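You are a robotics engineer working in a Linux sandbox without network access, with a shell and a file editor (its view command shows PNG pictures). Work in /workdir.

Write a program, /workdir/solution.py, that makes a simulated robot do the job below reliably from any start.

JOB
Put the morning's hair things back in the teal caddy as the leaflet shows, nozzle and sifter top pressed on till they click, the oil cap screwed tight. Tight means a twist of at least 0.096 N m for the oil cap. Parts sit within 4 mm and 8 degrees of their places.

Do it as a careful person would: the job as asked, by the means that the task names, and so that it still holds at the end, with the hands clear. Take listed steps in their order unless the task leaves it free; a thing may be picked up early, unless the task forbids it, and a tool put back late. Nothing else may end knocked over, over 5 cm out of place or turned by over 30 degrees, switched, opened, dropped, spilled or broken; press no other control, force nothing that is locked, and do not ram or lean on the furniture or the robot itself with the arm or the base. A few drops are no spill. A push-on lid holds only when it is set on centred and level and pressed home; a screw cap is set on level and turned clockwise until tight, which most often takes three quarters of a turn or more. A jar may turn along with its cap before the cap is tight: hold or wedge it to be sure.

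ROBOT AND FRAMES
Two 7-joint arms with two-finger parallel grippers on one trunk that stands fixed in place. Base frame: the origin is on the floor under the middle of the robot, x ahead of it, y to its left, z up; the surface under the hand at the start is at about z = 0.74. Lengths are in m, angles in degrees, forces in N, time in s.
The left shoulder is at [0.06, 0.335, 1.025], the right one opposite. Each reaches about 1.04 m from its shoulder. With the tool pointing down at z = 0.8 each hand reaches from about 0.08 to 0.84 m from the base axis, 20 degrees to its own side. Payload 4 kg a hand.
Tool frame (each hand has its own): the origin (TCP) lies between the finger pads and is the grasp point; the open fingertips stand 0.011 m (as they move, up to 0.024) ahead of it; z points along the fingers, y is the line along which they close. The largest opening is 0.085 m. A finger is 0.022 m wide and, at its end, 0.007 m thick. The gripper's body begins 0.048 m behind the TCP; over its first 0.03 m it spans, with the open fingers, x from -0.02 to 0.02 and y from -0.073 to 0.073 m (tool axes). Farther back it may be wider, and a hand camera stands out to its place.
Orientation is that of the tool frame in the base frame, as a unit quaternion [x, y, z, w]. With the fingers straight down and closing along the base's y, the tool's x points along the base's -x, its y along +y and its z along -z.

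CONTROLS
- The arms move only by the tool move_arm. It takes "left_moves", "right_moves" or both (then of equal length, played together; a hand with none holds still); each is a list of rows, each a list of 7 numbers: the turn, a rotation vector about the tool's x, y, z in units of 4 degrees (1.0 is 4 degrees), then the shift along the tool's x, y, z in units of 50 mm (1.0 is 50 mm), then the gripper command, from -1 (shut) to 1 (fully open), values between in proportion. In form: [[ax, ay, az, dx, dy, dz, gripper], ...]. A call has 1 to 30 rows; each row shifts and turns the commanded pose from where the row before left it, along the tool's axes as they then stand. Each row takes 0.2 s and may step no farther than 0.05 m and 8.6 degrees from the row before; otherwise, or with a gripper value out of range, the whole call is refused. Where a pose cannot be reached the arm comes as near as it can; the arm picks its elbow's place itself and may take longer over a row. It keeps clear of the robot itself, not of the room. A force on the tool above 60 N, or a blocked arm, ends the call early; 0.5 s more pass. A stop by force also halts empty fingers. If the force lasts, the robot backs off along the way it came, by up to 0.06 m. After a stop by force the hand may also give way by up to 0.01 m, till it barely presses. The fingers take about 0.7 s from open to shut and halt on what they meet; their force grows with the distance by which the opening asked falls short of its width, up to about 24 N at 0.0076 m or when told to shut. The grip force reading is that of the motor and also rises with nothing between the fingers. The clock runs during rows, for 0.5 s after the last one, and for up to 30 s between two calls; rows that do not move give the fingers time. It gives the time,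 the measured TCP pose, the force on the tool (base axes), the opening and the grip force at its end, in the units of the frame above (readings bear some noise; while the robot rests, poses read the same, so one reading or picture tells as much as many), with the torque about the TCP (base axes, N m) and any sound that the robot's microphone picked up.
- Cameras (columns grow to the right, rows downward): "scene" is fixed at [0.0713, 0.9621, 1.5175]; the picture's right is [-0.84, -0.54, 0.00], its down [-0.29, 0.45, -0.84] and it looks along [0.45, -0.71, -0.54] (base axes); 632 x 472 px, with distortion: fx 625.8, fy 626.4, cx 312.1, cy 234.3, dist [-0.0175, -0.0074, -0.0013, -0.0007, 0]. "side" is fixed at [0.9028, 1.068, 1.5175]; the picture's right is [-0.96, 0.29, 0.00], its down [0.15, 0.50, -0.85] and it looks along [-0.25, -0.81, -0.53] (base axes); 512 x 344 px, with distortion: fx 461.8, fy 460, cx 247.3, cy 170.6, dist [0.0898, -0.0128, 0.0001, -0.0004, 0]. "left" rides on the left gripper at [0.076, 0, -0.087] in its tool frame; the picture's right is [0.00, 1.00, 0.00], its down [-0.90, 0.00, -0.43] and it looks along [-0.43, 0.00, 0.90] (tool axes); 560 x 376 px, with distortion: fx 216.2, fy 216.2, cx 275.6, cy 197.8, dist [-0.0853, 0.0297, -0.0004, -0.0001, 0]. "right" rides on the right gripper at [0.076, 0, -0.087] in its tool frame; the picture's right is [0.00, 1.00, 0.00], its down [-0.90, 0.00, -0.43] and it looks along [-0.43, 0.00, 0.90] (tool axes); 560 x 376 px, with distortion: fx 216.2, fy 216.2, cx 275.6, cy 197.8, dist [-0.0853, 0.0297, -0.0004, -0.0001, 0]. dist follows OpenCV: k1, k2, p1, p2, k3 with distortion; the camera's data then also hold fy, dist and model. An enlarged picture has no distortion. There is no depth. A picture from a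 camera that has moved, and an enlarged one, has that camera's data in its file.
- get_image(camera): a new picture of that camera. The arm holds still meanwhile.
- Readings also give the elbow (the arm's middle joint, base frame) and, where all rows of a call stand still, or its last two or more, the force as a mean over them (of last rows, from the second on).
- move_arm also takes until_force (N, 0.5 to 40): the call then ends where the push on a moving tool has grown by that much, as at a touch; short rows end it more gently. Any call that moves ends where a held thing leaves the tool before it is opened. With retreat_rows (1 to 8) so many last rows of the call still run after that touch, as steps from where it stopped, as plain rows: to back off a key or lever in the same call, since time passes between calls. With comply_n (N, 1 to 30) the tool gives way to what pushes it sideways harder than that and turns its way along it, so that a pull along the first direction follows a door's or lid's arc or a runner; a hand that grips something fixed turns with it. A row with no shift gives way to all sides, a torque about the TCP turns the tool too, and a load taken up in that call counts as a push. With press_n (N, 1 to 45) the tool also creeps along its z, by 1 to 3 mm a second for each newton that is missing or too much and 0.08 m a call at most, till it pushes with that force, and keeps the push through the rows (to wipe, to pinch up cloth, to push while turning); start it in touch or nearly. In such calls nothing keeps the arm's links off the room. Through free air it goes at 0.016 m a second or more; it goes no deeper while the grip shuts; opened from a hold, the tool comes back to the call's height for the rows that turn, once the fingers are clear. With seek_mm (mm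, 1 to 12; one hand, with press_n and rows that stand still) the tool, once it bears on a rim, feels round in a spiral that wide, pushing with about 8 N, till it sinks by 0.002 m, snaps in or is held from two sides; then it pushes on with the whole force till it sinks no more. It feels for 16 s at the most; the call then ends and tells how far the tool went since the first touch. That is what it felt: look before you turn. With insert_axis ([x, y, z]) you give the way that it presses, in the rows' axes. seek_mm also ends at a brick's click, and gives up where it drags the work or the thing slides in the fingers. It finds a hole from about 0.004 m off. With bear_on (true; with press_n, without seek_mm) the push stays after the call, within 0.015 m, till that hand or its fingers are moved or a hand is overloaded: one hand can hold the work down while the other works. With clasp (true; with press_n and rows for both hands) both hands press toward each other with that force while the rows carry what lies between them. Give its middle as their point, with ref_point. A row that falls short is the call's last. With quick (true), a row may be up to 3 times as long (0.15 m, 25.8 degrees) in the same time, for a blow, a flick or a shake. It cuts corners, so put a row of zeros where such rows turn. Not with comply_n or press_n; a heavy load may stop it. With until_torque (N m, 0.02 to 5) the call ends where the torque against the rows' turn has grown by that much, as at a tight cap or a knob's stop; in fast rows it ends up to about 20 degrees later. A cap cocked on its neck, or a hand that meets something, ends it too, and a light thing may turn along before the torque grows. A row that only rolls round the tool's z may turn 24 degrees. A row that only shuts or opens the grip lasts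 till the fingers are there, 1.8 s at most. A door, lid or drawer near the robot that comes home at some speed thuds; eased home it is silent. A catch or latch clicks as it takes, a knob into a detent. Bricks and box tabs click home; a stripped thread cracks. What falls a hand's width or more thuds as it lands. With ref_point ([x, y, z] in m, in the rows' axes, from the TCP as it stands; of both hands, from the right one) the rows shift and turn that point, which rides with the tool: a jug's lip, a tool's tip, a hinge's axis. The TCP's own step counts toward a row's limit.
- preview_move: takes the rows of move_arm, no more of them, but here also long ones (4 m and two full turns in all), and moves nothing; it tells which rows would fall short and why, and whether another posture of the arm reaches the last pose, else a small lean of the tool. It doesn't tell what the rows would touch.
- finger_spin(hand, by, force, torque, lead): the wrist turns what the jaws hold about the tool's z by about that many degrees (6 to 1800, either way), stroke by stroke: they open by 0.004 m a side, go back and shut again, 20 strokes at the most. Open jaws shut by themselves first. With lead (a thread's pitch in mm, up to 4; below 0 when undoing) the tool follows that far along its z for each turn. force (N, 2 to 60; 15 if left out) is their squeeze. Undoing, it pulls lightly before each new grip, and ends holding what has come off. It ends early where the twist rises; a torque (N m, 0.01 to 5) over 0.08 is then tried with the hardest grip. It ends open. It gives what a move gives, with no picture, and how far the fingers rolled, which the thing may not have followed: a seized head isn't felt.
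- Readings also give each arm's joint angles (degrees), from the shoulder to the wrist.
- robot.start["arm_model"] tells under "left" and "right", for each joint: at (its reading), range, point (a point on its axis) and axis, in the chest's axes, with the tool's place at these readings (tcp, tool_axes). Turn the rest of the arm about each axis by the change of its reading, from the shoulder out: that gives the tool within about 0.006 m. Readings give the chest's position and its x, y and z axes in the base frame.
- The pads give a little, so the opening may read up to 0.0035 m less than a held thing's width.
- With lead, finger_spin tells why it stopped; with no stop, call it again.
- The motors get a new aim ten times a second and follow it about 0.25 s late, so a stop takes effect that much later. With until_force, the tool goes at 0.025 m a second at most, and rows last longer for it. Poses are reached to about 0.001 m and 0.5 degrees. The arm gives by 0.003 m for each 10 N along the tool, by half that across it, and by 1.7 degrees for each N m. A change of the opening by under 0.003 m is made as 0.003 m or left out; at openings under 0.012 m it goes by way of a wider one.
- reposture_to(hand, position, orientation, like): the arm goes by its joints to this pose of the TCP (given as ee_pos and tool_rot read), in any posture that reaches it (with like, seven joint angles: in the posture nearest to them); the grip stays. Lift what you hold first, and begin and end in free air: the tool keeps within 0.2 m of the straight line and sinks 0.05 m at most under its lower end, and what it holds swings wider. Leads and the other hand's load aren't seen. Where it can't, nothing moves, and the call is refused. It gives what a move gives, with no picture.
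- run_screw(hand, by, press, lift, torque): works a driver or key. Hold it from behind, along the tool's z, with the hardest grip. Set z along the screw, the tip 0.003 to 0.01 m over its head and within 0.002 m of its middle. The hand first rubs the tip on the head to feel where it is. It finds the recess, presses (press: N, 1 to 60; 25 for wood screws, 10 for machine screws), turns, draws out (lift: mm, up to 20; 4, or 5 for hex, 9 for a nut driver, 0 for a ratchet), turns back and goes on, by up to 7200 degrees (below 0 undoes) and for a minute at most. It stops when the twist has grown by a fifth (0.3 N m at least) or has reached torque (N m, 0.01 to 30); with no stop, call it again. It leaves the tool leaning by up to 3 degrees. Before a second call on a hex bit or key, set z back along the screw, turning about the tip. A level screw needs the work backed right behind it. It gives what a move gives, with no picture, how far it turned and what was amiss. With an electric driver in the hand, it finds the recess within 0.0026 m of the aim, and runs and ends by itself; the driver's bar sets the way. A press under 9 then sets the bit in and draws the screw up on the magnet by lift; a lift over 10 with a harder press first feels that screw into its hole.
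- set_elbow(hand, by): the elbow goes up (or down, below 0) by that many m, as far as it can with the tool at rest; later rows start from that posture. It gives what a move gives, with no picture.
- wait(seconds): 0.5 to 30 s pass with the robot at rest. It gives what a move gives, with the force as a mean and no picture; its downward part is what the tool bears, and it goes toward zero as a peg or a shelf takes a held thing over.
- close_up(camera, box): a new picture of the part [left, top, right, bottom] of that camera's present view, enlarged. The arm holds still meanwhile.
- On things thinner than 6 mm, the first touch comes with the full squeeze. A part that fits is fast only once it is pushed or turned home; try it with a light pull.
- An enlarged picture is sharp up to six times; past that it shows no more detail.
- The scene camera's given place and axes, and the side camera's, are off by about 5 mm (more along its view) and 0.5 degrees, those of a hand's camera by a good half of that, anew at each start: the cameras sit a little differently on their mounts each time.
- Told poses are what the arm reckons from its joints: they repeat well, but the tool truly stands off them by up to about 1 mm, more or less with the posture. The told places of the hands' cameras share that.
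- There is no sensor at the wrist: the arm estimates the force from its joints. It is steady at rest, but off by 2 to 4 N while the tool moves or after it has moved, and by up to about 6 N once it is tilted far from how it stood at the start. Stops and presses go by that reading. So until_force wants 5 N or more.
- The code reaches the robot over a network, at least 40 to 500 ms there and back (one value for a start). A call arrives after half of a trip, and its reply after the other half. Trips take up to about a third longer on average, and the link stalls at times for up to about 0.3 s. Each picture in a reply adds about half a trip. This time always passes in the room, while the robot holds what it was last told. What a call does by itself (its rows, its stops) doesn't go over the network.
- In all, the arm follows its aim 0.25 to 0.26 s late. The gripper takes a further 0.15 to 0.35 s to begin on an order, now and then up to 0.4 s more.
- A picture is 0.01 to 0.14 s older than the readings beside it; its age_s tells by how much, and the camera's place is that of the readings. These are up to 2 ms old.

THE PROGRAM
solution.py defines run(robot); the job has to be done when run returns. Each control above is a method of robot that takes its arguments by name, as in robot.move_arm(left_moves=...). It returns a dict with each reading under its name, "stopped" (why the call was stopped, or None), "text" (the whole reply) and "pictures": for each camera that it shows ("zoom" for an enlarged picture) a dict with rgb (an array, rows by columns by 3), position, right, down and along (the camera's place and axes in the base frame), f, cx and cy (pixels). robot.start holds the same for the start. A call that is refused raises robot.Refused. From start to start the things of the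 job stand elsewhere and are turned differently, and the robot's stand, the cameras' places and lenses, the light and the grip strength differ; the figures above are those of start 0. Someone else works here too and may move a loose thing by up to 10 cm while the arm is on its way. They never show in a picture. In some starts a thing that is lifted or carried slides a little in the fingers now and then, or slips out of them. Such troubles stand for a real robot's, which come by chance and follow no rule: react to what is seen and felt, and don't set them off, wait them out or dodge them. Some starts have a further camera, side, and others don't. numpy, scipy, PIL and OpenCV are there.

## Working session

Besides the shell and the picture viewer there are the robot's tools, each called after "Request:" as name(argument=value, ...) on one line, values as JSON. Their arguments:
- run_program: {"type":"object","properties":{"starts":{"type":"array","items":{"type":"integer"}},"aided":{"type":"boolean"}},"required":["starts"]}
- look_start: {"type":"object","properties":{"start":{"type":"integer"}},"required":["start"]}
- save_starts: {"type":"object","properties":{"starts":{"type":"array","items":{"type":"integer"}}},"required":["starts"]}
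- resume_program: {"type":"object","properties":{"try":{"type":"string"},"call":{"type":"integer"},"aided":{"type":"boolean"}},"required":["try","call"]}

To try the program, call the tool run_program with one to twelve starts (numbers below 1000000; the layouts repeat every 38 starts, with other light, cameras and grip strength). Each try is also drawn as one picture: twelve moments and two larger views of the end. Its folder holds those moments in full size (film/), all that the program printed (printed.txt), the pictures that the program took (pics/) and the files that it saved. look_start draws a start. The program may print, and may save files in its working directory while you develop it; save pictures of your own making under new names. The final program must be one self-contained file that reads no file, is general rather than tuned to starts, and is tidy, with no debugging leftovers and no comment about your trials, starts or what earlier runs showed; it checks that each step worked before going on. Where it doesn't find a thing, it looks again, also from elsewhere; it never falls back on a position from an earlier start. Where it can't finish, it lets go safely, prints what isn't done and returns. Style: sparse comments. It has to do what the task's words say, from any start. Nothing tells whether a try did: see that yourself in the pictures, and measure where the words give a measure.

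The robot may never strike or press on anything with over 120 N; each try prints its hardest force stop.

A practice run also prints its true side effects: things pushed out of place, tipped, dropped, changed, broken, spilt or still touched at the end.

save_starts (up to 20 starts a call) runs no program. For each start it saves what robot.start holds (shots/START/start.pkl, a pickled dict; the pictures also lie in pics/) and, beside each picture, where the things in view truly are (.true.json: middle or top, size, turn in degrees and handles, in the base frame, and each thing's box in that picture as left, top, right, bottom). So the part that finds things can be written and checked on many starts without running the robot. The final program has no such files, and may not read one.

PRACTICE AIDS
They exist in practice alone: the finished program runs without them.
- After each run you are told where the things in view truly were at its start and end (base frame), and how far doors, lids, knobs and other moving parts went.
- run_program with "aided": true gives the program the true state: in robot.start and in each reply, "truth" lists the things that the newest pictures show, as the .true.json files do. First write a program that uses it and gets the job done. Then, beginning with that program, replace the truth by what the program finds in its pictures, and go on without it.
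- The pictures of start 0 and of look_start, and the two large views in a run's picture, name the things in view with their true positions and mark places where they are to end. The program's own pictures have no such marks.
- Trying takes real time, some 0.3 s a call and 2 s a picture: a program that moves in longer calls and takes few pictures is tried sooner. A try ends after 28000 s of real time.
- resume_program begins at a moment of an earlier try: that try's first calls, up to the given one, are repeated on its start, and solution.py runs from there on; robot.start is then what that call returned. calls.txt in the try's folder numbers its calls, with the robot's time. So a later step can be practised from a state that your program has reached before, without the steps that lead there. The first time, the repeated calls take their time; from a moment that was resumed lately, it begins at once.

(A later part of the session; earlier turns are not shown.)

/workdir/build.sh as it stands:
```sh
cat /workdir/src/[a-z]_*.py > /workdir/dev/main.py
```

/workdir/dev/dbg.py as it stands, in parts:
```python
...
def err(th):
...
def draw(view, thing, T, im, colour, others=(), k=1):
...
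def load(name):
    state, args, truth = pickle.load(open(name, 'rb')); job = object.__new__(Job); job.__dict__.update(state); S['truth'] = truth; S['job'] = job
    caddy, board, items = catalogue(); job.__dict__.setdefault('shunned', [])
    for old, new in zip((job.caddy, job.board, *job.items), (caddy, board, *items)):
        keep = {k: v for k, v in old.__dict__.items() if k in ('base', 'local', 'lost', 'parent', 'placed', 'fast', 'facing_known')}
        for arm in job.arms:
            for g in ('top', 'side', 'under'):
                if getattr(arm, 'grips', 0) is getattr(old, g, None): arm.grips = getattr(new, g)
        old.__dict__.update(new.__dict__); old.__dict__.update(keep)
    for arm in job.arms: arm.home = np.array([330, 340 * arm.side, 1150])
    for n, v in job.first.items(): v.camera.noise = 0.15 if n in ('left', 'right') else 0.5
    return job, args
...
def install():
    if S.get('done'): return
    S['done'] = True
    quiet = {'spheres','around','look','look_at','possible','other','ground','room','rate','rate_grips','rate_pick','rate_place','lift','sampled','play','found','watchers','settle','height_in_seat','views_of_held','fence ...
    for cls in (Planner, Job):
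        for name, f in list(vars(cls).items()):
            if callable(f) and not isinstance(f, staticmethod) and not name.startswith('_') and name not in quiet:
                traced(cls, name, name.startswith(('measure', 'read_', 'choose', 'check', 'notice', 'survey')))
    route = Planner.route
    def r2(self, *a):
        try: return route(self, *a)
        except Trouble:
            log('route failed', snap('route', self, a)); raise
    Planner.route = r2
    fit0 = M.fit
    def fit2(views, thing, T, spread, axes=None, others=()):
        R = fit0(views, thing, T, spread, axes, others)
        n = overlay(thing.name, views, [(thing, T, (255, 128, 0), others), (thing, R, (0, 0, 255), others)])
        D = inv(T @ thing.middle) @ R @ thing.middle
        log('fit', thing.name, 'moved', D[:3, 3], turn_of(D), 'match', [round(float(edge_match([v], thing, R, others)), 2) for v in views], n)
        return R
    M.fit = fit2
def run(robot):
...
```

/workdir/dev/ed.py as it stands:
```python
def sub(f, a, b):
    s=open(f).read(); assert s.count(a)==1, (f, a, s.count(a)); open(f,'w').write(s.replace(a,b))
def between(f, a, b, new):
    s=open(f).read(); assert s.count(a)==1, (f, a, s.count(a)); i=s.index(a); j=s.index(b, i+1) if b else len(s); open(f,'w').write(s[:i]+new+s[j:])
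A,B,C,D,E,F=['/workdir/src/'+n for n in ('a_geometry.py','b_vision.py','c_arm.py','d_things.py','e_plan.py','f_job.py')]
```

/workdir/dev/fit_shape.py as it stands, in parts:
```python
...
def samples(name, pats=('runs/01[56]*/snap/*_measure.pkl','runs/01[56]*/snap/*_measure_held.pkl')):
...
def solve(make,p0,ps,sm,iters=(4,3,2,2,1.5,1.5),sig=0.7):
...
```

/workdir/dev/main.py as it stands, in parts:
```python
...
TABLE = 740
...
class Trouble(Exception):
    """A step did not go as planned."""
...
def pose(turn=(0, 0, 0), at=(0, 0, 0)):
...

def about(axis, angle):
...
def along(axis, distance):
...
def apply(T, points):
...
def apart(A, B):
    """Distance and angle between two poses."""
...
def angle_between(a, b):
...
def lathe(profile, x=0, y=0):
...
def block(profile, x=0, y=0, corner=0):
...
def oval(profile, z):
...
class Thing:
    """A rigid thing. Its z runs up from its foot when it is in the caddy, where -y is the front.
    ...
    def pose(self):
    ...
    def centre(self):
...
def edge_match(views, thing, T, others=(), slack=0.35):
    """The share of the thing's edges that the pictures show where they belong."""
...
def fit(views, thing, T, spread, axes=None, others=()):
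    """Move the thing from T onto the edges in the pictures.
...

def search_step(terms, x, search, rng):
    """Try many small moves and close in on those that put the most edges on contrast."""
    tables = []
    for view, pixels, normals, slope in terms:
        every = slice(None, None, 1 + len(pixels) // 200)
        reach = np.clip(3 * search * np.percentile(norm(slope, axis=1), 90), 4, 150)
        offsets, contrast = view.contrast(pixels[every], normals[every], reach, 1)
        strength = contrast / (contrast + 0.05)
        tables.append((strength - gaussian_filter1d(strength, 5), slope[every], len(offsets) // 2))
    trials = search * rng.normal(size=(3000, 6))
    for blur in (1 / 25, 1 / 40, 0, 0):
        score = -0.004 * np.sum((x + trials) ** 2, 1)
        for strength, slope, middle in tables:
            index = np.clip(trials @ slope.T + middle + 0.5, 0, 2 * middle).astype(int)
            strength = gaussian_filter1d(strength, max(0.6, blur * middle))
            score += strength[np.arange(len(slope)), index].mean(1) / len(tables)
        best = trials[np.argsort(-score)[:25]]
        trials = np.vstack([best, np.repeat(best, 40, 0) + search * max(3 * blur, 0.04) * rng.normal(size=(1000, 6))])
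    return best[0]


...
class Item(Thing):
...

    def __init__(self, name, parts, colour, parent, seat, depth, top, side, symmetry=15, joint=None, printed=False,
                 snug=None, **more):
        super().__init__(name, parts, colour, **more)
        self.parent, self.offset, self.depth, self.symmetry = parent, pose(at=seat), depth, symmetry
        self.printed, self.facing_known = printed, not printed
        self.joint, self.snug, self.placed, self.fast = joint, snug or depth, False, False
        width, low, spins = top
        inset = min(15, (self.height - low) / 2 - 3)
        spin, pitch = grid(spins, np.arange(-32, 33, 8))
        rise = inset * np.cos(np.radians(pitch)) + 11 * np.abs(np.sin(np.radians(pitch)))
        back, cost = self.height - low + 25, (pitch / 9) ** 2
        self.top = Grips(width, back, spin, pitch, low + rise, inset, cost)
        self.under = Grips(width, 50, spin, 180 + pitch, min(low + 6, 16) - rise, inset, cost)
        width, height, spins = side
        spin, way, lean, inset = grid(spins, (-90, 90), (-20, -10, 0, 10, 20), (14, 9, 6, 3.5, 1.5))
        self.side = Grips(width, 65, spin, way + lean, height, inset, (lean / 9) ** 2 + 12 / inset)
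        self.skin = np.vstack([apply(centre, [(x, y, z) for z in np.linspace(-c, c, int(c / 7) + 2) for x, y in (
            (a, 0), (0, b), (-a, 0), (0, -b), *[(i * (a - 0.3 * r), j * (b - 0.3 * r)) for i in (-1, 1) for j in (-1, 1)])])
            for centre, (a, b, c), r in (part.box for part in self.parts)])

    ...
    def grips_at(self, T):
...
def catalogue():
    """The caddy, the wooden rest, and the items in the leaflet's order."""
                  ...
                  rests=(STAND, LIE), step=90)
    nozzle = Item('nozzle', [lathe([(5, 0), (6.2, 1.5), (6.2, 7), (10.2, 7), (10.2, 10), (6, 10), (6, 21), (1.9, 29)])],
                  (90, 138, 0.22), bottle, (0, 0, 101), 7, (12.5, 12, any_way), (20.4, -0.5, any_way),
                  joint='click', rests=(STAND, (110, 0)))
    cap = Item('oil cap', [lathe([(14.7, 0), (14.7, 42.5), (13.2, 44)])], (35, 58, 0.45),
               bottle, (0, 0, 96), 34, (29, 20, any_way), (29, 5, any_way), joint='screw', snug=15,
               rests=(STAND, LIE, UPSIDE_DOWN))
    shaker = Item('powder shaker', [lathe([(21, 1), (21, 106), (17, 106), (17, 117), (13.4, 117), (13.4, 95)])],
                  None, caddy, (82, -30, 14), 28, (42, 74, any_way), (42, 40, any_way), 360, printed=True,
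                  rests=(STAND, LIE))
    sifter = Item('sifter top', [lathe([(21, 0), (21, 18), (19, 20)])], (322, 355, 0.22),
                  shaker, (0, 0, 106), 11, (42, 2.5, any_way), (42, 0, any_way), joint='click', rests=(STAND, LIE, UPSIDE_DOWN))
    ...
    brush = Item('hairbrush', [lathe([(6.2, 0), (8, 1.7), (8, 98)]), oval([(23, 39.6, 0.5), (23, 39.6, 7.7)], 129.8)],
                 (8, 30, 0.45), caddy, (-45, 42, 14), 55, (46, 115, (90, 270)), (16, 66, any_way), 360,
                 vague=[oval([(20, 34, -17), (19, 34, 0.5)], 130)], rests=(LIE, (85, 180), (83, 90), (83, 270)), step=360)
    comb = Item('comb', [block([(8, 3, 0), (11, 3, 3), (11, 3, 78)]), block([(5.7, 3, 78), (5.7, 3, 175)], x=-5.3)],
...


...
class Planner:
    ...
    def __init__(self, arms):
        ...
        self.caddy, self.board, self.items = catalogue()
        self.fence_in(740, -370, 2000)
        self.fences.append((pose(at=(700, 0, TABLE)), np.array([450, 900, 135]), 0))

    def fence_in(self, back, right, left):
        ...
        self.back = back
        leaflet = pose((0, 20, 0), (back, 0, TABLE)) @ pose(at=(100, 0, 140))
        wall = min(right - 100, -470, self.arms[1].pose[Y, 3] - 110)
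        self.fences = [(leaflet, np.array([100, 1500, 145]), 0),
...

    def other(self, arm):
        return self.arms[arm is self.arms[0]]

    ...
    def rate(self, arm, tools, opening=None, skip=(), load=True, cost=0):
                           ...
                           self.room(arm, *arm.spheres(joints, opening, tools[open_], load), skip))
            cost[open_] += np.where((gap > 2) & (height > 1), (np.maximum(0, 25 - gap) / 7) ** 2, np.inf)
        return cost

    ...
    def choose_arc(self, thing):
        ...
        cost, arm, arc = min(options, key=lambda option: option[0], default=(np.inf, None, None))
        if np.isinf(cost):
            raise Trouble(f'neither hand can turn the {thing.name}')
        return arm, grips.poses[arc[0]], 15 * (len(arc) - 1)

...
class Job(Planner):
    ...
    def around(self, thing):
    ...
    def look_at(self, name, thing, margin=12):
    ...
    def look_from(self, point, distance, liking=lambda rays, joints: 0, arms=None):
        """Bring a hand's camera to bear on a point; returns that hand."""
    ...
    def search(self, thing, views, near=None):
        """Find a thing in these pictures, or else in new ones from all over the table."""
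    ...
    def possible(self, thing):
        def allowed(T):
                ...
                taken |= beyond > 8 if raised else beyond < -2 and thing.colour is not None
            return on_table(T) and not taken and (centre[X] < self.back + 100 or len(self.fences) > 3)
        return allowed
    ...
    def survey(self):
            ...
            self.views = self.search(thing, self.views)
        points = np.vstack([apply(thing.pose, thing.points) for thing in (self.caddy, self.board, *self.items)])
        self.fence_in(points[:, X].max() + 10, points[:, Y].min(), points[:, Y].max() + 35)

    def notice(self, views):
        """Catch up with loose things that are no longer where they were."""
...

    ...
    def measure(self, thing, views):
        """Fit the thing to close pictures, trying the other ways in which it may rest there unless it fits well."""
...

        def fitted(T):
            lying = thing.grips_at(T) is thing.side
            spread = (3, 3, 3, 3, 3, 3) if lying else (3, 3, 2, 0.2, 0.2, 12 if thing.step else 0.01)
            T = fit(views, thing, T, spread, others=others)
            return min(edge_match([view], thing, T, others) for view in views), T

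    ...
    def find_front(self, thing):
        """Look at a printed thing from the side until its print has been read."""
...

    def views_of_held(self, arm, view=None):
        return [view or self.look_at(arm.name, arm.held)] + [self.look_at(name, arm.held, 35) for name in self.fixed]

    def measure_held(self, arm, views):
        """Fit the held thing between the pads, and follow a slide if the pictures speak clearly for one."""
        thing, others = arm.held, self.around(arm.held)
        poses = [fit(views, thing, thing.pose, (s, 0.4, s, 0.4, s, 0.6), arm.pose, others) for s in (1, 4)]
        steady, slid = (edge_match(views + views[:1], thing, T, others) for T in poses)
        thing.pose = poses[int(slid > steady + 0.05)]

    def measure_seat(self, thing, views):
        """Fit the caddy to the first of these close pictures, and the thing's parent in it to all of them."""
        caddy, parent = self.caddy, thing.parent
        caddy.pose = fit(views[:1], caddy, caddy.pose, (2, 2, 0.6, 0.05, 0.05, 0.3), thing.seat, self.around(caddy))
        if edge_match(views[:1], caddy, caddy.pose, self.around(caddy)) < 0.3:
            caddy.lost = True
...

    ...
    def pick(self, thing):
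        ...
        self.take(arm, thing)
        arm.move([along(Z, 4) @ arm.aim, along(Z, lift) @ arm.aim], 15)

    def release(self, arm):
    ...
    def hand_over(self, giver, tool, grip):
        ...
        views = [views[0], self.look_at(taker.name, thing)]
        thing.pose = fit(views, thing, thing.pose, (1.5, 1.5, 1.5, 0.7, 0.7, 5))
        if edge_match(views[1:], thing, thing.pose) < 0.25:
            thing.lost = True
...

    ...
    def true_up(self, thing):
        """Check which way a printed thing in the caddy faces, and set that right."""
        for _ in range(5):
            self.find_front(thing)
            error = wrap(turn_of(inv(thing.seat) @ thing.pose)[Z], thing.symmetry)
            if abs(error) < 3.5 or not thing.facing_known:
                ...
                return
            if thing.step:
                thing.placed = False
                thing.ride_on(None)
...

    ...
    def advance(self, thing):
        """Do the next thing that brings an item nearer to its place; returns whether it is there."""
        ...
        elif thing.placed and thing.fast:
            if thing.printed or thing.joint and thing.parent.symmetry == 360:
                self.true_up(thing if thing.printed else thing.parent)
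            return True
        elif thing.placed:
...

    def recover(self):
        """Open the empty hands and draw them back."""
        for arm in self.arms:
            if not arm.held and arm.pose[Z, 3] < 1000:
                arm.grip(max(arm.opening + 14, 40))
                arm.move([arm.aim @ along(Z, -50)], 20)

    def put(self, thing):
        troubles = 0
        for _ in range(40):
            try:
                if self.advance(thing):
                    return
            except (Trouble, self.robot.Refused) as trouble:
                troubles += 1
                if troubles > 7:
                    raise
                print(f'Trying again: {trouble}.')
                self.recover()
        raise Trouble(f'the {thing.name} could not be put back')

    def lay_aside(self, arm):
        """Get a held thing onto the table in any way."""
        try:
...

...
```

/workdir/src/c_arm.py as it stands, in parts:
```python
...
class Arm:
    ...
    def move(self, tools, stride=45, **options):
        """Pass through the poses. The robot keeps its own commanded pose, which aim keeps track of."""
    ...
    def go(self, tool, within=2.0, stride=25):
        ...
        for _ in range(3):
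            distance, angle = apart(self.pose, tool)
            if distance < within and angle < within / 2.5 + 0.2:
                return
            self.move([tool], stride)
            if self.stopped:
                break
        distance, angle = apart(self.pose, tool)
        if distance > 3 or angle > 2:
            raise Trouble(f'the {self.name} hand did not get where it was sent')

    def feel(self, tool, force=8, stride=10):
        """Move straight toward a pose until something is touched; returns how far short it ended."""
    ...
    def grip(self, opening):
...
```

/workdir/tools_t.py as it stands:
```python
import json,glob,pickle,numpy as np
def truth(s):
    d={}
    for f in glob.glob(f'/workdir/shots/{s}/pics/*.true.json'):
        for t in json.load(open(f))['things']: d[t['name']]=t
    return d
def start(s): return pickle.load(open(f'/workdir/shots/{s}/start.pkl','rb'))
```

View /tmp/m.png

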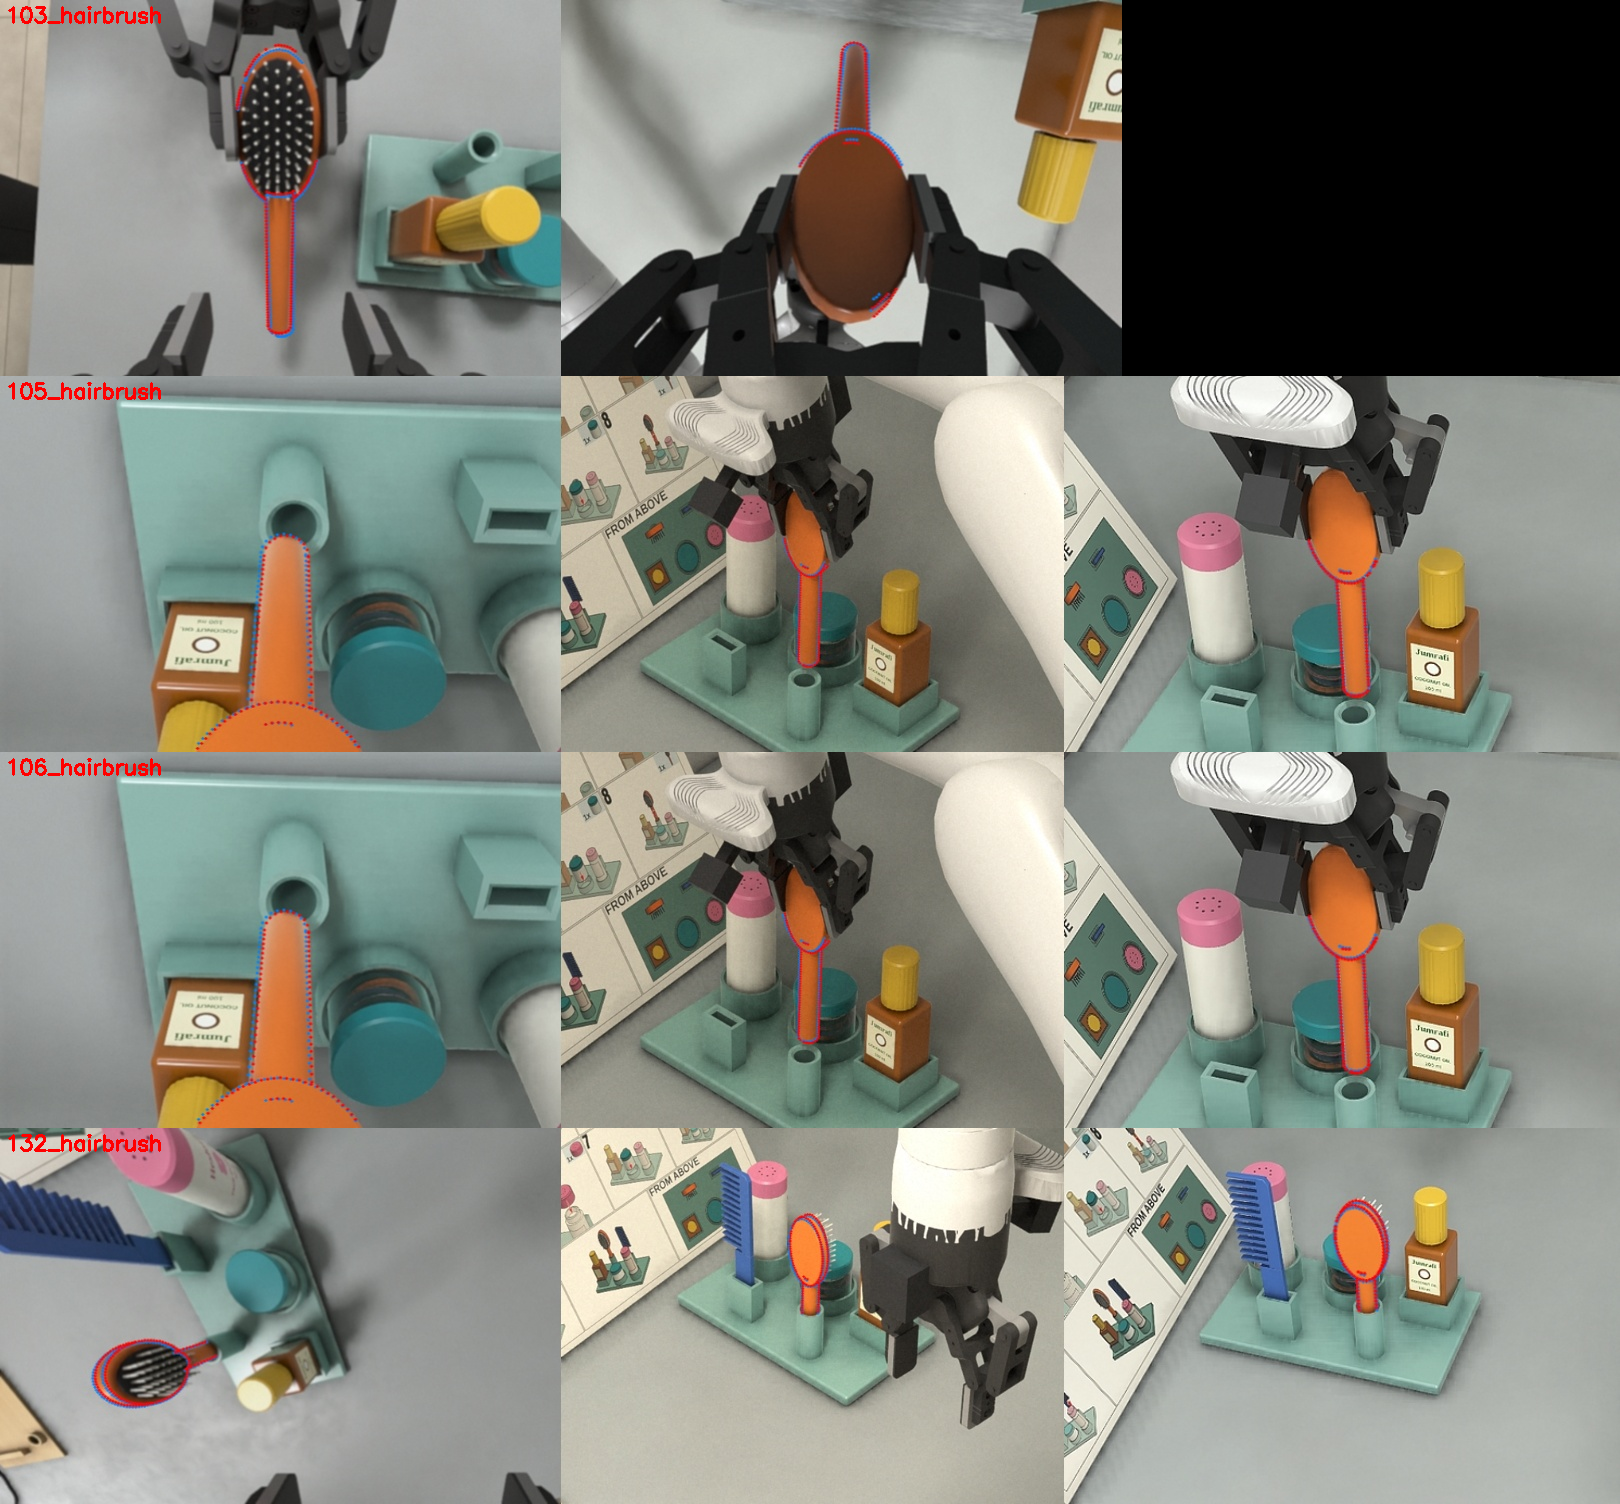

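```bash
cd /workdir; python - <<'EOF'
from tools_t import *
o=[]
for s in range(38):
    t=truth(s); ys=[]
    allth=[]
    for f in glob.glob(f'/workdir/shots/{s}/pics/*.true.json'): allth+=json.load(open(f))['things']
    for n,x in t.items():
        if 'roller' in n or 'lead' in n or 'leaflet' in n or 'heater' in n: continue
        a=np.radians(x['yaw']); sz=np.array(x['size'])*1000
        ys.append(x['centre'][1]*1000+abs(np.sin(a))*sz[0]/2+abs(np.cos(a))*sz[1]/2)
    r=[x['centre'][1]*1000-x['size'][0]*500 for x in allth if 'roller' in x['name']]
    o.append((s,round(min(r)-max(ys)) if r else None))
print(o); print({x['name']:x['size'] for x in allth})
EOF
```

```text
[(0, 76), (1, 84), (2, 90), (3, 71), (4, 126), (5, None), (6, None), (7, 81), (8, 83), (9, None), (10, None), (11, None), (12, 114), (13, 130), (14, None), (15, None), (16, 83), (17, 104), (18, None), (19, None), (20, 183), (21, 107), (22, 115), (23, 71), (24, 104), (25, None), (26, 66), (27, 75), (28, None), (29, 87), (30, None), (31, None), (32, 77), (33, 98), (34, None), (35, None), (36, None), (37, 84)]Traceback (most recent call last):
  File "<stdin>", line 13, in <module>
KeyError: 'size'
```

```bash
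cd /workdir; PYTHONPATH=dev:$PYTHONPATH python - <<'EOF'
from ed import *
sub(B,"def search_step(",'''def best_fit(views, thing, trials, axes=None, others=()):
    """The best of several fits, and its match. A trial is a start, a spread, and by how much it has to win."""
    poses = [fit(views, thing, T, spread, axes, others) for T, spread, _ in trials]
    matches = np.array([edge_match(views + views[:1], thing, T, others) for T in poses])
    k = np.argmax(matches - [handicap for _, _, handicap in trials])
    return poses[k]


def search_step(''')
sub(B,'"""The best of several fits, and its match. A trial','"""The best of several fits. A trial')
between(F,"        def fitted(T):","            return min(edge_match",'''        def fitted(T):
            turn = 12 if thing.step else 3 * (thing.grips_at(T) is thing.side) + 0.01
            trials = [(T, (3, 3, 0.4, 0.15, 0.15, turn), 0), (T, (3, 3, 3, 3, 3, turn), 0.1)]
            T = best_fit(views, thing, trials, pose(at=(T @ thing.middle)[:3, 3]), others)
''')
between(F,"    def measure_held(self","    def measure_seat",'''    def measure_held(self, arm, views):
        """Fit the held thing between the pads; returns how far it has slid, which the pictures must show clearly."""
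        thing, others, before = arm.held, self.around(arm.held), arm.held.pose
        down = arm.pose[:3, Y] * arm.pose[Z, Y] - [0, 0, 1]
        sunk = max(pose(at=np.outer(range(0, 32, 2), down)) @ before,
                   key=lambda T: edge_match(views, thing, T, others, slack=1))
        trials = [(T, (s, 0.4, s, 0.4, s, 0.6), handicap)
                  for T, s, handicap in ((before, 1, 0), (before, 4, 0.05), (sunk, 2, 0.1))]
        thing.pose = best_fit(views, thing, trials, arm.pose, others)
        return apart(inv(arm.pose) @ before, thing.local)[0]

''')
sub(F,"        return apart(inv(arm.pose) @ before, thing.local)[0]\n","        return norm((thing.pose @ inv(before) @ arm.pose - arm.pose)[:3, 3])\n")
sub(F,'''        arm.move([along(Z, 4) @ arm.aim, along(Z, lift) @ arm.aim], 15)
''','''        gripped = arm.aim
        arm.move(along(Z, [4, lift]) @ gripped, 15)
        if self.measure_held(arm, self.views_of_held(arm)) > 8:
            arm.feel(gripped, 6)
            self.release(arm)
            thing.lost = True
            raise Trouble(f'the {thing.name} slid in the fingers')
''')
sub(F,"        thing.pose = fit(views, thing, thing.pose, (1.5, 1.5, 1.5, 0.7, 0.7, 5))\n",
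"""        thing.pose = best_fit(views, thing, [(thing.pose, (1.5, 1.5, 1.5, 0.7, 0.7, 0.7), 0),
                                             (thing.pose, (3, 3, 3, 3, 3, 8), 0.15)])
""")
# go guard
between(C,"            self.move([tool], stride)\n            if self.stopped:","        distance, angle = apart(self.pose, tool)\n        if distance > 3",'''            self.move([tool], stride)
            missing = (tool - self.pose)[:3, 3]
            if self.stopped or norm(missing) > 3 and self.force @ missing < -5 * norm(missing):
                break
''')
between(F,"    def recover(self):","    def lay_aside",'''    def recover(self):
        """Open the empty hands and draw them back, and lift a held thing off whatever it has met."""
        for arm in sorted(self.arms, key=lambda arm: bool(arm.held)):
            if arm.held:
                if arm.force[Z] > 4:
                    arm.move([along(Z, 25) @ arm.aim], 15)
                self.measure_held(arm, self.views_of_held(arm))
            elif arm.away > 60:
                arm.grip(max(arm.opening + 14, 40))
                arm.move([arm.aim @ along(Z, -60)], 20)

    def put(self, thing):
        for attempt in range(10):
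            try:
                if attempt:
                    self.recover()
                if any(self.advance(thing) for _ in range(12)):
                    return
            except (Trouble, self.robot.Refused) as trouble:
                print(f'Trouble: {trouble}.')
        raise Trouble(f'the {thing.name} could not be put back')

''')
# fences
between(E,"        self.fence_in(740, -370, 2000)","    def other(self",'''        self.surveyed, self.extent = False, np.array([[400, 0, 0], [600, 0, 0]])
        self.fences = self.stand_ins(740, -370, 2000) + [(pose(at=(700, 0, TABLE)), np.array([450, 900, 135]), 0)]

    def stand_ins(self, back, right, left):
        """Boxes for what surrounds the things: the leaning leaflet, the wall and the rollers."""
        leaflet = pose((0, 20, 0), (back, 0, TABLE)) @ pose(at=(100, 0, 140))
        wall = min(right - 100, -470, self.first_right - 110)
        return [(leaflet, np.array([100, 1500, 145]), 0),
                (pose(at=(500, wall - 100, 1000)), np.array([1000, 100, 1000]), 0),
                (pose(at=(700, left + 300, TABLE)), np.array([250, 300, 64]), 0)]

    def fence_in(self, *things):
        """Take the table to be free as far out as these things stand."""
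        points = np.vstack([self.extent, *(apply(thing.pose, thing.points) for thing in things)])
        self.surveyed, self.extent = True, np.array([points.min(0), points.max(0)])
        self.fences = self.stand_ins(points[:, X].max() + 10, points[:, Y].min(), points[:, Y].max() + 55)

''')
sub(E,"self.first_right - 110","self.arms[1].pose[Y, 3] - 110")
sub(F,"(centre[X] < self.back + 100 or len(self.fences) > 3)","(centre[X] < self.extent[1, X] + 110 or not self.surveyed)")
between(F,"        points = np.vstack([apply(thing.pose, thing.points) for thing in (self.caddy, self.board","    def notice","        self.fence_in(self.caddy, self.board, *self.items)\n\n")
sub(F,"            if np.isinf(cost):\n                raise Trouble(f'neither hand can get at","            if np.isinf(cost):\n                self.fence_in(thing)\n                raise Trouble(f'neither hand can get at")
sub(E,"(height > 1)","(height > 0.4)")
# brush true-up
sub(D,"printed=False,\n                 snug=None, **more):","printed=False,\n                 swivels=False, snug=None, **more):")
sub(D,"self.printed, self.facing_known = printed, not printed","self.printed, self.facing_known, self.swivels = printed, not printed, swivels")
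sub(D,"360, printed=True,\n                  rests","360, printed=True,\n                  swivels=True, rests")
sub(D,"(16, 66, any_way), 360,\n                 vague","(16, 66, any_way), 360,\n                 swivels=True, vague")
sub(F,'''            if thing.printed or thing.joint and thing.parent.symmetry == 360:
                self.true_up(thing if thing.printed else thing.parent)
''','''            if thing.printed or thing.swivels:
                self.true_up(thing)
            elif thing.joint and thing.parent.swivels:
                self.true_up(thing.parent)
''')
sub(F,'''        """Check which way a printed thing in the caddy faces, and set that right."""
        for _ in range(5):
            self.find_front(thing)
''','''        """Check which way a thing in the caddy faces, and set that right."""
        for _ in range(5):
            self.find_front(thing) if thing.printed else self.measure_turn(thing)
''')
sub(F,"            if thing.step:\n                thing.placed = False","            if not thing.swivels:\n                thing.placed = False")
sub(F,"    def views_of_held(self",'''    def measure_turn(self, thing):
        """Find how a thing is turned in its seat by looking down along it."""
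        top = (thing.pose @ along(Z, thing.height))[:3, 3]
        arm = self.look_from(top, 170, lambda rays, joints: angle_between(rays, [0, 0, -1]) / 3)
        views = [self.look_at(name, thing) for name in (arm.name, *self.fixed)]
        thing.pose = fit(views, thing, thing.pose, (0.7, 0.7, 0.5, 0.7, 0.7, 6), thing.pose, self.around(thing))

    def views_of_held(self''')
sub('/workdir/dev/dbg.py',"    for arm in job.arms: arm.home =","    if not hasattr(job, 'surveyed'): job.surveyed, job.extent = True, np.array([[400, 0, 0], [job.back, 0, 0]])\n    for arm in job.arms: arm.home =")
sub('/workdir/dev/dbg.py',"'fence_in',","'fence_in','stand_ins',")
sub('/workdir/dev/dbg.py',"    M.fit = fit2","    M.fit = fit2")
EOF
sh build.sh; cat /tmp/e.py; cat > dev/t_held.py <<'EOF'
import sys; sys.path[:0]=['/workdir/dev']
import dbg, glob, re
from dbg import *
def e(th):
    s=dbg.err(th); m=re.search(r'err \[(.*?)\] yaw_err (\S+) tilt (\S+)/(\d+)',s); return np.array([float(x) for x in m[1].split()]),float(m[3])-float(m[4])
E={}
for f in sorted(glob.glob(sys.argv[1])):
    job,a=load(f)
    held='held' in f
    th=a[0].held if held else a[0]; e0=e(th)
    try: r=job.measure_held(*a) if held else job.measure(*a)
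    except Trouble as t: print(f,t); continue
    e1=e(th); E.setdefault(th.name,[]).append([*e1[0],e1[1]])
    if (r or 0)>3 or norm(e1[0])>2.5 or abs(e1[1])>2.5: print(f[5:],th.name,'slid %.1f'%(r or 0),e0[0],'->',e1[0],'tilt %.1f %.1f'%(e0[1],e1[1]))
for k,v in E.items(): print(k,len(v),np.sqrt(np.mean(np.square(v),0)).round(2).tolist())
EOF
(python dev/t_held.py 'runs/019*/snap/*measure_held.pkl' > /tmp/h1.txt 2>&1 &); python dev/t_held.py 'runs/019*/snap/*measure.pkl' 2>&1 | cut -c1-150; sleep 20; cat /tmp/h1.txt | cut -c1-150
```

```text
import sys; sys.path.insert(0,'/workdir/dev')
from dbg import *
import glob,re
for f in sorted(glob.glob(sys.argv[1])):
    job,a=load(f); t0=time.process_time(); m=''
    try: job.measure(*a)
    except Trouble as e: m='TROUBLE'
    th=a[0]
    print(f[5:].replace('/snap/',' ')[:-12],re.sub(r'at \[.*?\] | age.*','',err(th)),[round(float(edge_match([v],th,th.pose,job.around(th))),2) for v in a[1]],'%.2f'%support(a[1],th,th.pose),'%.1fs'%(time.process_time()-t0),m)
019_start11/snap/085_measure.pkl hairbrush slid 0.0 [2.3 0.  0.5] -> [-0.2 -0.8  2.5] tilt 0.0 -2.4
019_start11/snap/087_measure.pkl hairbrush slid 0.0 [-0.2 -0.7  2.5] -> [-0.1 -0.8  2.5] tilt -2.3 -2.3
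019_start11/snap/100_measure.pkl comb slid 0.0 [-0.6  0.3  1.8] -> [-0.6  0.4  1.8] tilt -2.7 -2.7
019_start13/snap/112_measure.pkl comb slid 0.0 [-0.6 -1.   2.1] -> [-0.3 -0.9  2.2] tilt -2.7 -2.7
019_start2/snap/113_measure.pkl comb slid 0.0 [-0.3 -1.1  3.1] -> [-0.3 -1.1  3.1] tilt -3.5 -3.5
019_start2/snap/115_measure.pkl comb slid 0.0 [-0.1 -1.   2.7] -> [ 0.1 -0.7  2.8] tilt -2.7 -2.7
019_start2/snap/120_measure.pkl comb slid 0.0 [-0.6 -1.4  3.6] -> [-0.5 -1.4  3.7] tilt -3.5 -3.5
019_start2/snap/125_measure.pkl comb slid 0.0 [-0.6 -0.8  3.1] -> [-0.5 -0.9  3.3] tilt -3.7 -3.7
019_start24/snap/109_measure.pkl comb slid 0.0 [-0.4 -0.2  3.1] -> [-0.1 -0.1  3.2] tilt -3.6 -3.6
019_start4/snap/100_measure.pkl comb slid 0.0 [-0.3 -1.1  2.6] -> [-0.3 -1.1  2.5] tilt -3.0 -3.0
019_start5/snap/020_measure.pkl nozzle slid 0.0 [ 1.3 -1.5  0.5] -> [ 2.1 -1.4  0.6] tilt 0.0 0.0
019_start5/snap/022_measure.pkl nozzle slid 0.0 [ 2.1 -1.4  1. ] -> [ 2.1 -1.4  0.8] tilt 0.1 0.1
019_start5/snap/103_measure.pkl comb slid 0.0 [-0.5 -1.5  3. ] -> [-0.1 -1.5  3.1] tilt -3.3 -3.3
oil bottle 27 [0.53, 1.03, 0.6, 0.64]
nozzle 16 [0.89, 0.88, 0.8, 0.11]
oil cap 18 [0.5, 0.77, 0.56, 0.16]
powder shaker 34 [0.6, 0.72, 0.72, 0.3]
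sifter top 16 [0.72, 0.64, 0.49, 0.04]
hair band jar 16 [0.58, 0.68, 0.48, 0.07]
hairbrush 17 [0.91, 0.64, 1.37, 1.44]
comb 25 [0.62, 0.84, 1.83, 2.01]
```

```bash
cd /workdir; cat /tmp/h1.txt | cut -c1-150; cat dev/fit_shape.py; cat > /tmp/v.py <<'EOF'
import sys; sys.path[:0]=['/workdir/dev']
import dbg, glob
from dbg import *
ims=[]
for f in sys.argv[1:]:
    job,a=load(f); th=a[0]; v=a[1][0]; T=th.pose
    T=fit([v],th,T,(3,3,.2,.1,.1,5),pose(at=th.centre))
    im=cv2.resize(np.ascontiguousarray(v.rgb[...,::-1]),None,fx=2,fy=2,interpolation=cv2.INTER_CUBIC); draw(v,th,T,im,(0,0,255),(),2); ims.append(im[:,380:740]); print(edge_match([v],th,T))
cv2.imwrite('/tmp/m.png',np.hstack(ims))
EOF
python /tmp/v.py runs/019_start2/snap/111_measure.pkl runs/019_start11/snap/098_measure.pkl runs/019_start11/snap/085_measure.pkl; ls runs/019_start2/snap/11*
```

```text
019_start20/snap/015_measure_held.pkl oil bottle slid 20.4 [-0.7 -1.1 22.5] -> [-0.2  0.9  2.2] tilt -0.4 0.3
019_start20/snap/017_measure_held.pkl oil bottle slid 3.4 [0.5 0.5 8.6] -> [1.  0.4 5.8] tilt -7.7 -5.3
019_start20/snap/020_measure_held.pkl oil bottle slid 2.1 [ 0.4  2.6 -2.1] -> [ 0.6  3.1 -2.6] tilt -10.8 -6.3
019_start20/snap/022_measure_held.pkl oil bottle slid 4.9 [ 0.8  2.8 -2.9] -> [1.1 5.  1.8] tilt -5.8 -4.4
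019_start20/snap/034_measure_held.pkl nozzle slid 0.4 [-1.1  1.   1.6] -> [-1.1  1.2  1.9] tilt 0.2 0.2
019_start24/snap/111_measure_held.pkl comb slid 3.1 [-0.8  0.4  2.7] -> [ 0.1  0.6 -1.5] tilt -2.9 0.9
019_start25/snap/128_measure_held.pkl comb slid 0.8 [-0.1 -0.7  2. ] -> [ 0.  -0.3  1.4] tilt -5.1 -4.6
019_start25/snap/131_measure_held.pkl comb slid 2.0 [0.4 1.6 4.4] -> [-0.4  1.1  2.9] tilt -0.7 -0.3
019_start5/snap/095_measure_held.pkl hairbrush slid 3.0 [ 1.  -0.5  0.9] -> [ 1.4 -2.4 -1.4] tilt 0.3 0.5
019_start5/snap/097_measure_held.pkl hairbrush slid 0.6 [ 1.4 -2.3 -0.8] -> [ 1.4 -2.6 -1.3] tilt 0.4 0.5
oil bottle 20 [0.58, 1.47, 1.74, 2.16]
nozzle 17 [0.52, 0.92, 0.96, 0.91]
oil cap 16 [0.47, 0.77, 0.82, 0.74]
powder shaker 18 [0.6, 0.65, 0.59, 0.55]
sifter top 16 [0.83, 0.55, 0.62, 0.71]
hair band jar 16 [0.67, 0.57, 0.78, 0.54]
hairbrush 24 [0.65, 1.2, 0.87, 0.64]
comb 24 [0.53, 0.81, 1.13, 1.11]
import sys; sys.path.insert(0,'/workdir/dev')
from dbg import *
import glob
def samples(name, pats=('runs/01[56]*/snap/*_measure.pkl','runs/01[56]*/snap/*_measure_held.pkl')):
    out=[]
    for f in sorted(sum((glob.glob(p) for p in pats),[])):
        job,a=load(f)
        th=a[0].held if isinstance(a[0],Arm) else a[0]
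        if th.name!=name: continue
        for t in (job.caddy,*job.items):
            if not hasattr(t,'solid'): t.solid=np.ones(len(t.faces),bool)
        tr=dict(S['truth'][N[name]])
        T=th.pose
        if not isinstance(a[0],Arm):
            try: job.measure(*a); T=th.pose
            except Trouble: continue
        out.append(dict(f=f,views=a[1],T=T,others=job.around(th),tr=tr,held=isinstance(a[0],Arm)))
    return out
def outl(view,thing,T,others):
    corners = apply(T, thing.points)
    facing = np.sum(thing.normals @ T[:3, :3].T * (corners[thing.faces[:, 0]] - view.eye), 1) < 0
    a, b = facing[thing.sides.T]
    edges = thing.edges[(a != b) | (thing.creased & a)]
    pixels = view.project(corners)
    course = pixels[edges[:, 1]] - pixels[edges[:, 0]]
    lengths = norm(course, axis=1).clip(1e-6, 1500); total = np.cumsum(lengths)
    spots = np.arange(0.5, total[-1], np.clip(total[-1] / 600, 1.5, 8))
    k = np.searchsorted(total, spots); share = ((total[k] - spots) / lengths[k])[:, None]
    e=edges[k]; points = thing.points[e[:, 0]] * share + thing.points[e[:, 1]] * (1 - share)
    seen = view.visible(apply(T, points), others)
    seen[seen] = ~view.hides(thing, T, apply(T, points[seen]), vague=False)
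    c=course[k[seen]]
    return e[seen],share[seen],c[:, ::-1] * [1, -1] / norm(c, axis=1, keepdims=True)
def solve(make,p0,ps,sm,iters=(4,3,2,2,1.5,1.5),sig=0.7):
    p0=np.array(p0,float); p=p0.copy(); n=len(p); ps=np.array(ps,float)
    th=make(p); mid=(th.points.min(0)+th.points.max(0))/2
    for s in sm:   # start from the true centre
        s['T']=pose(at=1000*np.array(s['tr']['centre'])-apply(s['T'],[mid])[0])@s['T']; s['x']=np.zeros(6)
    for reach in iters:
        th=make(p); nud=[make(p+0.02*np.eye(n)[i]).points for i in range(n)]
        H=np.zeros((n+6*len(sm),)*2); g=np.zeros(len(H))
        H[:n,:n]=np.diag(1/ps**2); g[:n]=(p0-p)/ps**2
        for j,s in enumerate(sm):
            def P(x): return s['T']@pose(at=mid)@pose(x[3:],x[:3])@pose(at=-mid)
            T=P(s['x']); idx=np.r_[np.arange(n),n+6*j+np.arange(6)]
            pr=np.array([sig]*3+[2.0 if s['held'] else 0.5]*2+[3]) 
            H[idx[n:],idx[n:]]+=1/pr**2; g[idx[n:]]-=s['x']/pr**2
            for v in s['views']:
                e,sh,nr=outl(v,th,T,s['others'])
                if len(e)<9: continue
                def px(pts,T): return v.project(apply(T,pts[e[:,0]]*sh+pts[e[:,1]]*(1-sh)))
                u=px(th.points,T); noise=max(.5,.15*v.scale(T[:3,3]))
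                off,ok=v.nearest_edge(u,nr,2*reach*noise)
                J=np.array([np.sum((px(q,T)-u)*nr,1)/.02 for q in nud]+[np.sum((px(th.points,P(s['x']+.01*d))-u)*nr,1)/.01 for d in np.eye(6)]).T/noise
                r=off/noise; w=ok*min(1,40/len(u))/(1+(r/(.6*reach))**2)
                H[np.ix_(idx,idx)]+=J.T*w@J; g[idx]+=J.T@(w*r)
        d=np.linalg.solve(H,g); p+=d[:n]
        for j,s in enumerate(sm): s['x']+=d[n+6*j:n+6*j+6]
        print(np.round(p,2).tolist())
    th=make(p)
    for s in sm:
        s['R']=s['T']@pose(at=mid)@pose(s['x'][3:],s['x'][:3])@pose(at=-mid)
        print(s['f'][5:],s['x'],[round(float(edge_match([v],th,s['R'],s['others'])),2) for v in s['views']])
    return th
def show(th,sm,out,cols=3):
    ims=[]
    for s in sm:
        for v in s['views']:
            im=np.ascontiguousarray(v.rgb[...,::-1]).copy(); draw(v,th,s['R'],im,(0,0,255),s['others']); ims.append(cv2.resize(im,(560,376)))
    ims+=[ims[0]*0]*(-len(ims)%cols)
    cv2.imwrite(out,np.vstack([np.hstack(ims[i:i+cols]) for i in range(0,len(ims),cols)]))
0.874468085106383
0.9483146067415731
0.8017241379310345
runs/019_start2/snap/110_notice.pkl
runs/019_start2/snap/111_measure.pkl
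runs/019_start2/snap/112_choose_pick.pkl
runs/019_start2/snap/113_measure.pkl
runs/019_start2/snap/114_choose_pick.pkl
runs/019_start2/snap/115_measure.pkl
runs/019_start2/snap/116_choose_pick.pkl
runs/019_start2/snap/117_notice.pkl
runs/019_start2/snap/118_measure.pkl
runs/019_start2/snap/119_choose_pick.pkl
```

View /tmp/m.png

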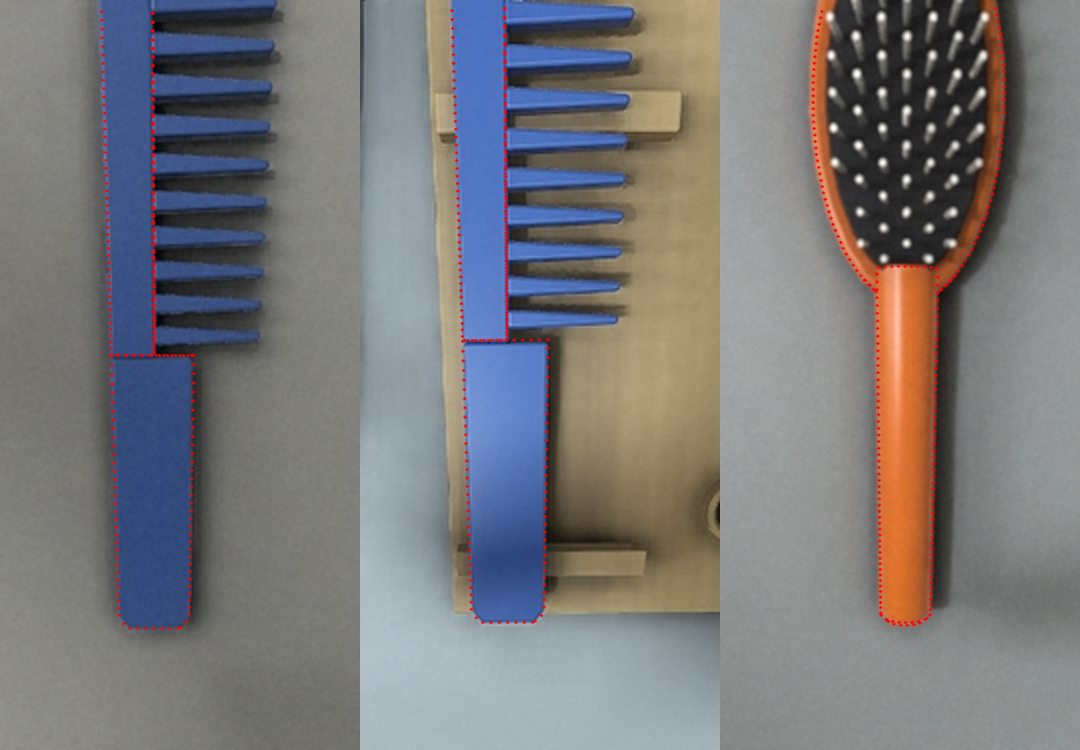

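```bash
cd /workdir; cat > /tmp/fs.py <<'EOF'
import sys; sys.path[:0]=['/workdir/dev']
from fit_shape import *
def prep(name):
    sm=samples(name,('runs/019*/snap/*_measure.pkl',))[::2]
    ref=[t for t in catalogue()[2] if t.name==name][0]
    for s in sm:
        T=s['T']; h=np.degrees(np.arctan2(-T[X,Z],T[Y,Z]))
        s['T']=about(Z,h)@ref.rests[0 if T[Z,Y]<0 else 1][0]
    return sm
import io,contextlib
def quiet(*a,**k):
    b=io.StringIO()
    with contextlib.redirect_stdout(b): solve(*a,**k)
    L=b.getvalue().split('\n'); print(L[5]); print('\n'.join(l[-60:] for l in L[6:11]))
mk=lambda p: Thing('c',[block([(p[0]-3,p[1],0),(p[0],p[1],3),(p[0],p[1],p[2])]),block([(p[3],p[5],p[2]),(p[3],p[5],175)],x=p[4])],None,vague=[block([(14.3, 2, 79), (14.3, 2, 174)], x=14.7)])
quiet(mk,[11,3,78,5.7,-5.3,3],[.5,.3,1,.5,.5,.5],prep('comb'),sig=0.4)
mk=lambda p: Thing('b',[lathe([(p[0]-1.8,0),(p[0],1.7),(p[0],p[1])]),oval([(p[2],p[3],p[4]),(p[2],p[3],p[5])],p[6])],None,vague=[oval([(20, 34, -17), (19, 34, 0.5)], 130)])
quiet(mk,[8,98,23,39.6,.5,7.7,129.8],[.3,1,.7,1,1,.3,1],prep('hairbrush'),sig=0.4)
EOF
python /tmp/fs.py; python - <<'EOF'
from tools_t import *
t=truth(0); print({k:v.get('size') for k,v in t.items()})
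EOF
```

```text
[11.04, 2.38, 77.9, 5.94, -5.0, 2.71]
/snap/098_measure.pkl [-0.6 -0.   0.2 -0.1 -0.1 -1.1] [0.92]
/snap/107_measure.pkl [ 0.   0.1 -0.1  0.2 -0.1 -1.3] [0.82]
/snap/110_measure.pkl [ 0.7  0.   0.2 -0.1 -0.1  0.9] [0.95]
/snap/102_measure.pkl [ 0.3  0.1  0.4  0.1 -0.2  0.7] [0.85]
/snap/111_measure.pkl [ 0.4 -0.  -0.  -0.  -0.2  0.2] [0.96]
[8.1, 97.66, 23.22, 39.85, -0.21, 7.69, 129.39]
/snap/085_measure.pkl [ 0.5 -0.3  0.5  0.2  0.1 -1. ] [0.91]
/snap/097_measure.pkl [-0.4 -0.1 -0.3  0.   0.   0.5] [0.94]
/snap/087_measure.pkl [ 0.  -0.2 -0.3  0.1  0.   0.3] [0.95]
091_measure.pkl [-0.1 -0.1 -0.4  0.2 -0.   0.2] [0.95, 0.93]
100_measure.pkl [-0.2  0.2  0.2  0.4  0.1  0.6] [0.89, 0.91]
{'hair care caddy': [0.24, 0.14, 0.069], 'coconut oil bottle': [0.04, 0.04, 0.108], 'powder shaker': [0.042, 0.042, 0.117], 'hair band jar': [0.054, 0.054, 0.058], 'small hairbrush': [0.046, 0.025, 0.17], 'wide-tooth comb': [0.04, 0.006, 0.175], 'dripper nozzle': [0.02, 0.02, 0.029], 'oil cap': [0.03, 0.03, 0.044], 'sifter top': [0.042, 0.042, 0.02], 'wooden rest': [0.1, 0.18, 0.016], 'medium heated roller': [0.031, 0.031, 0.062]}
```

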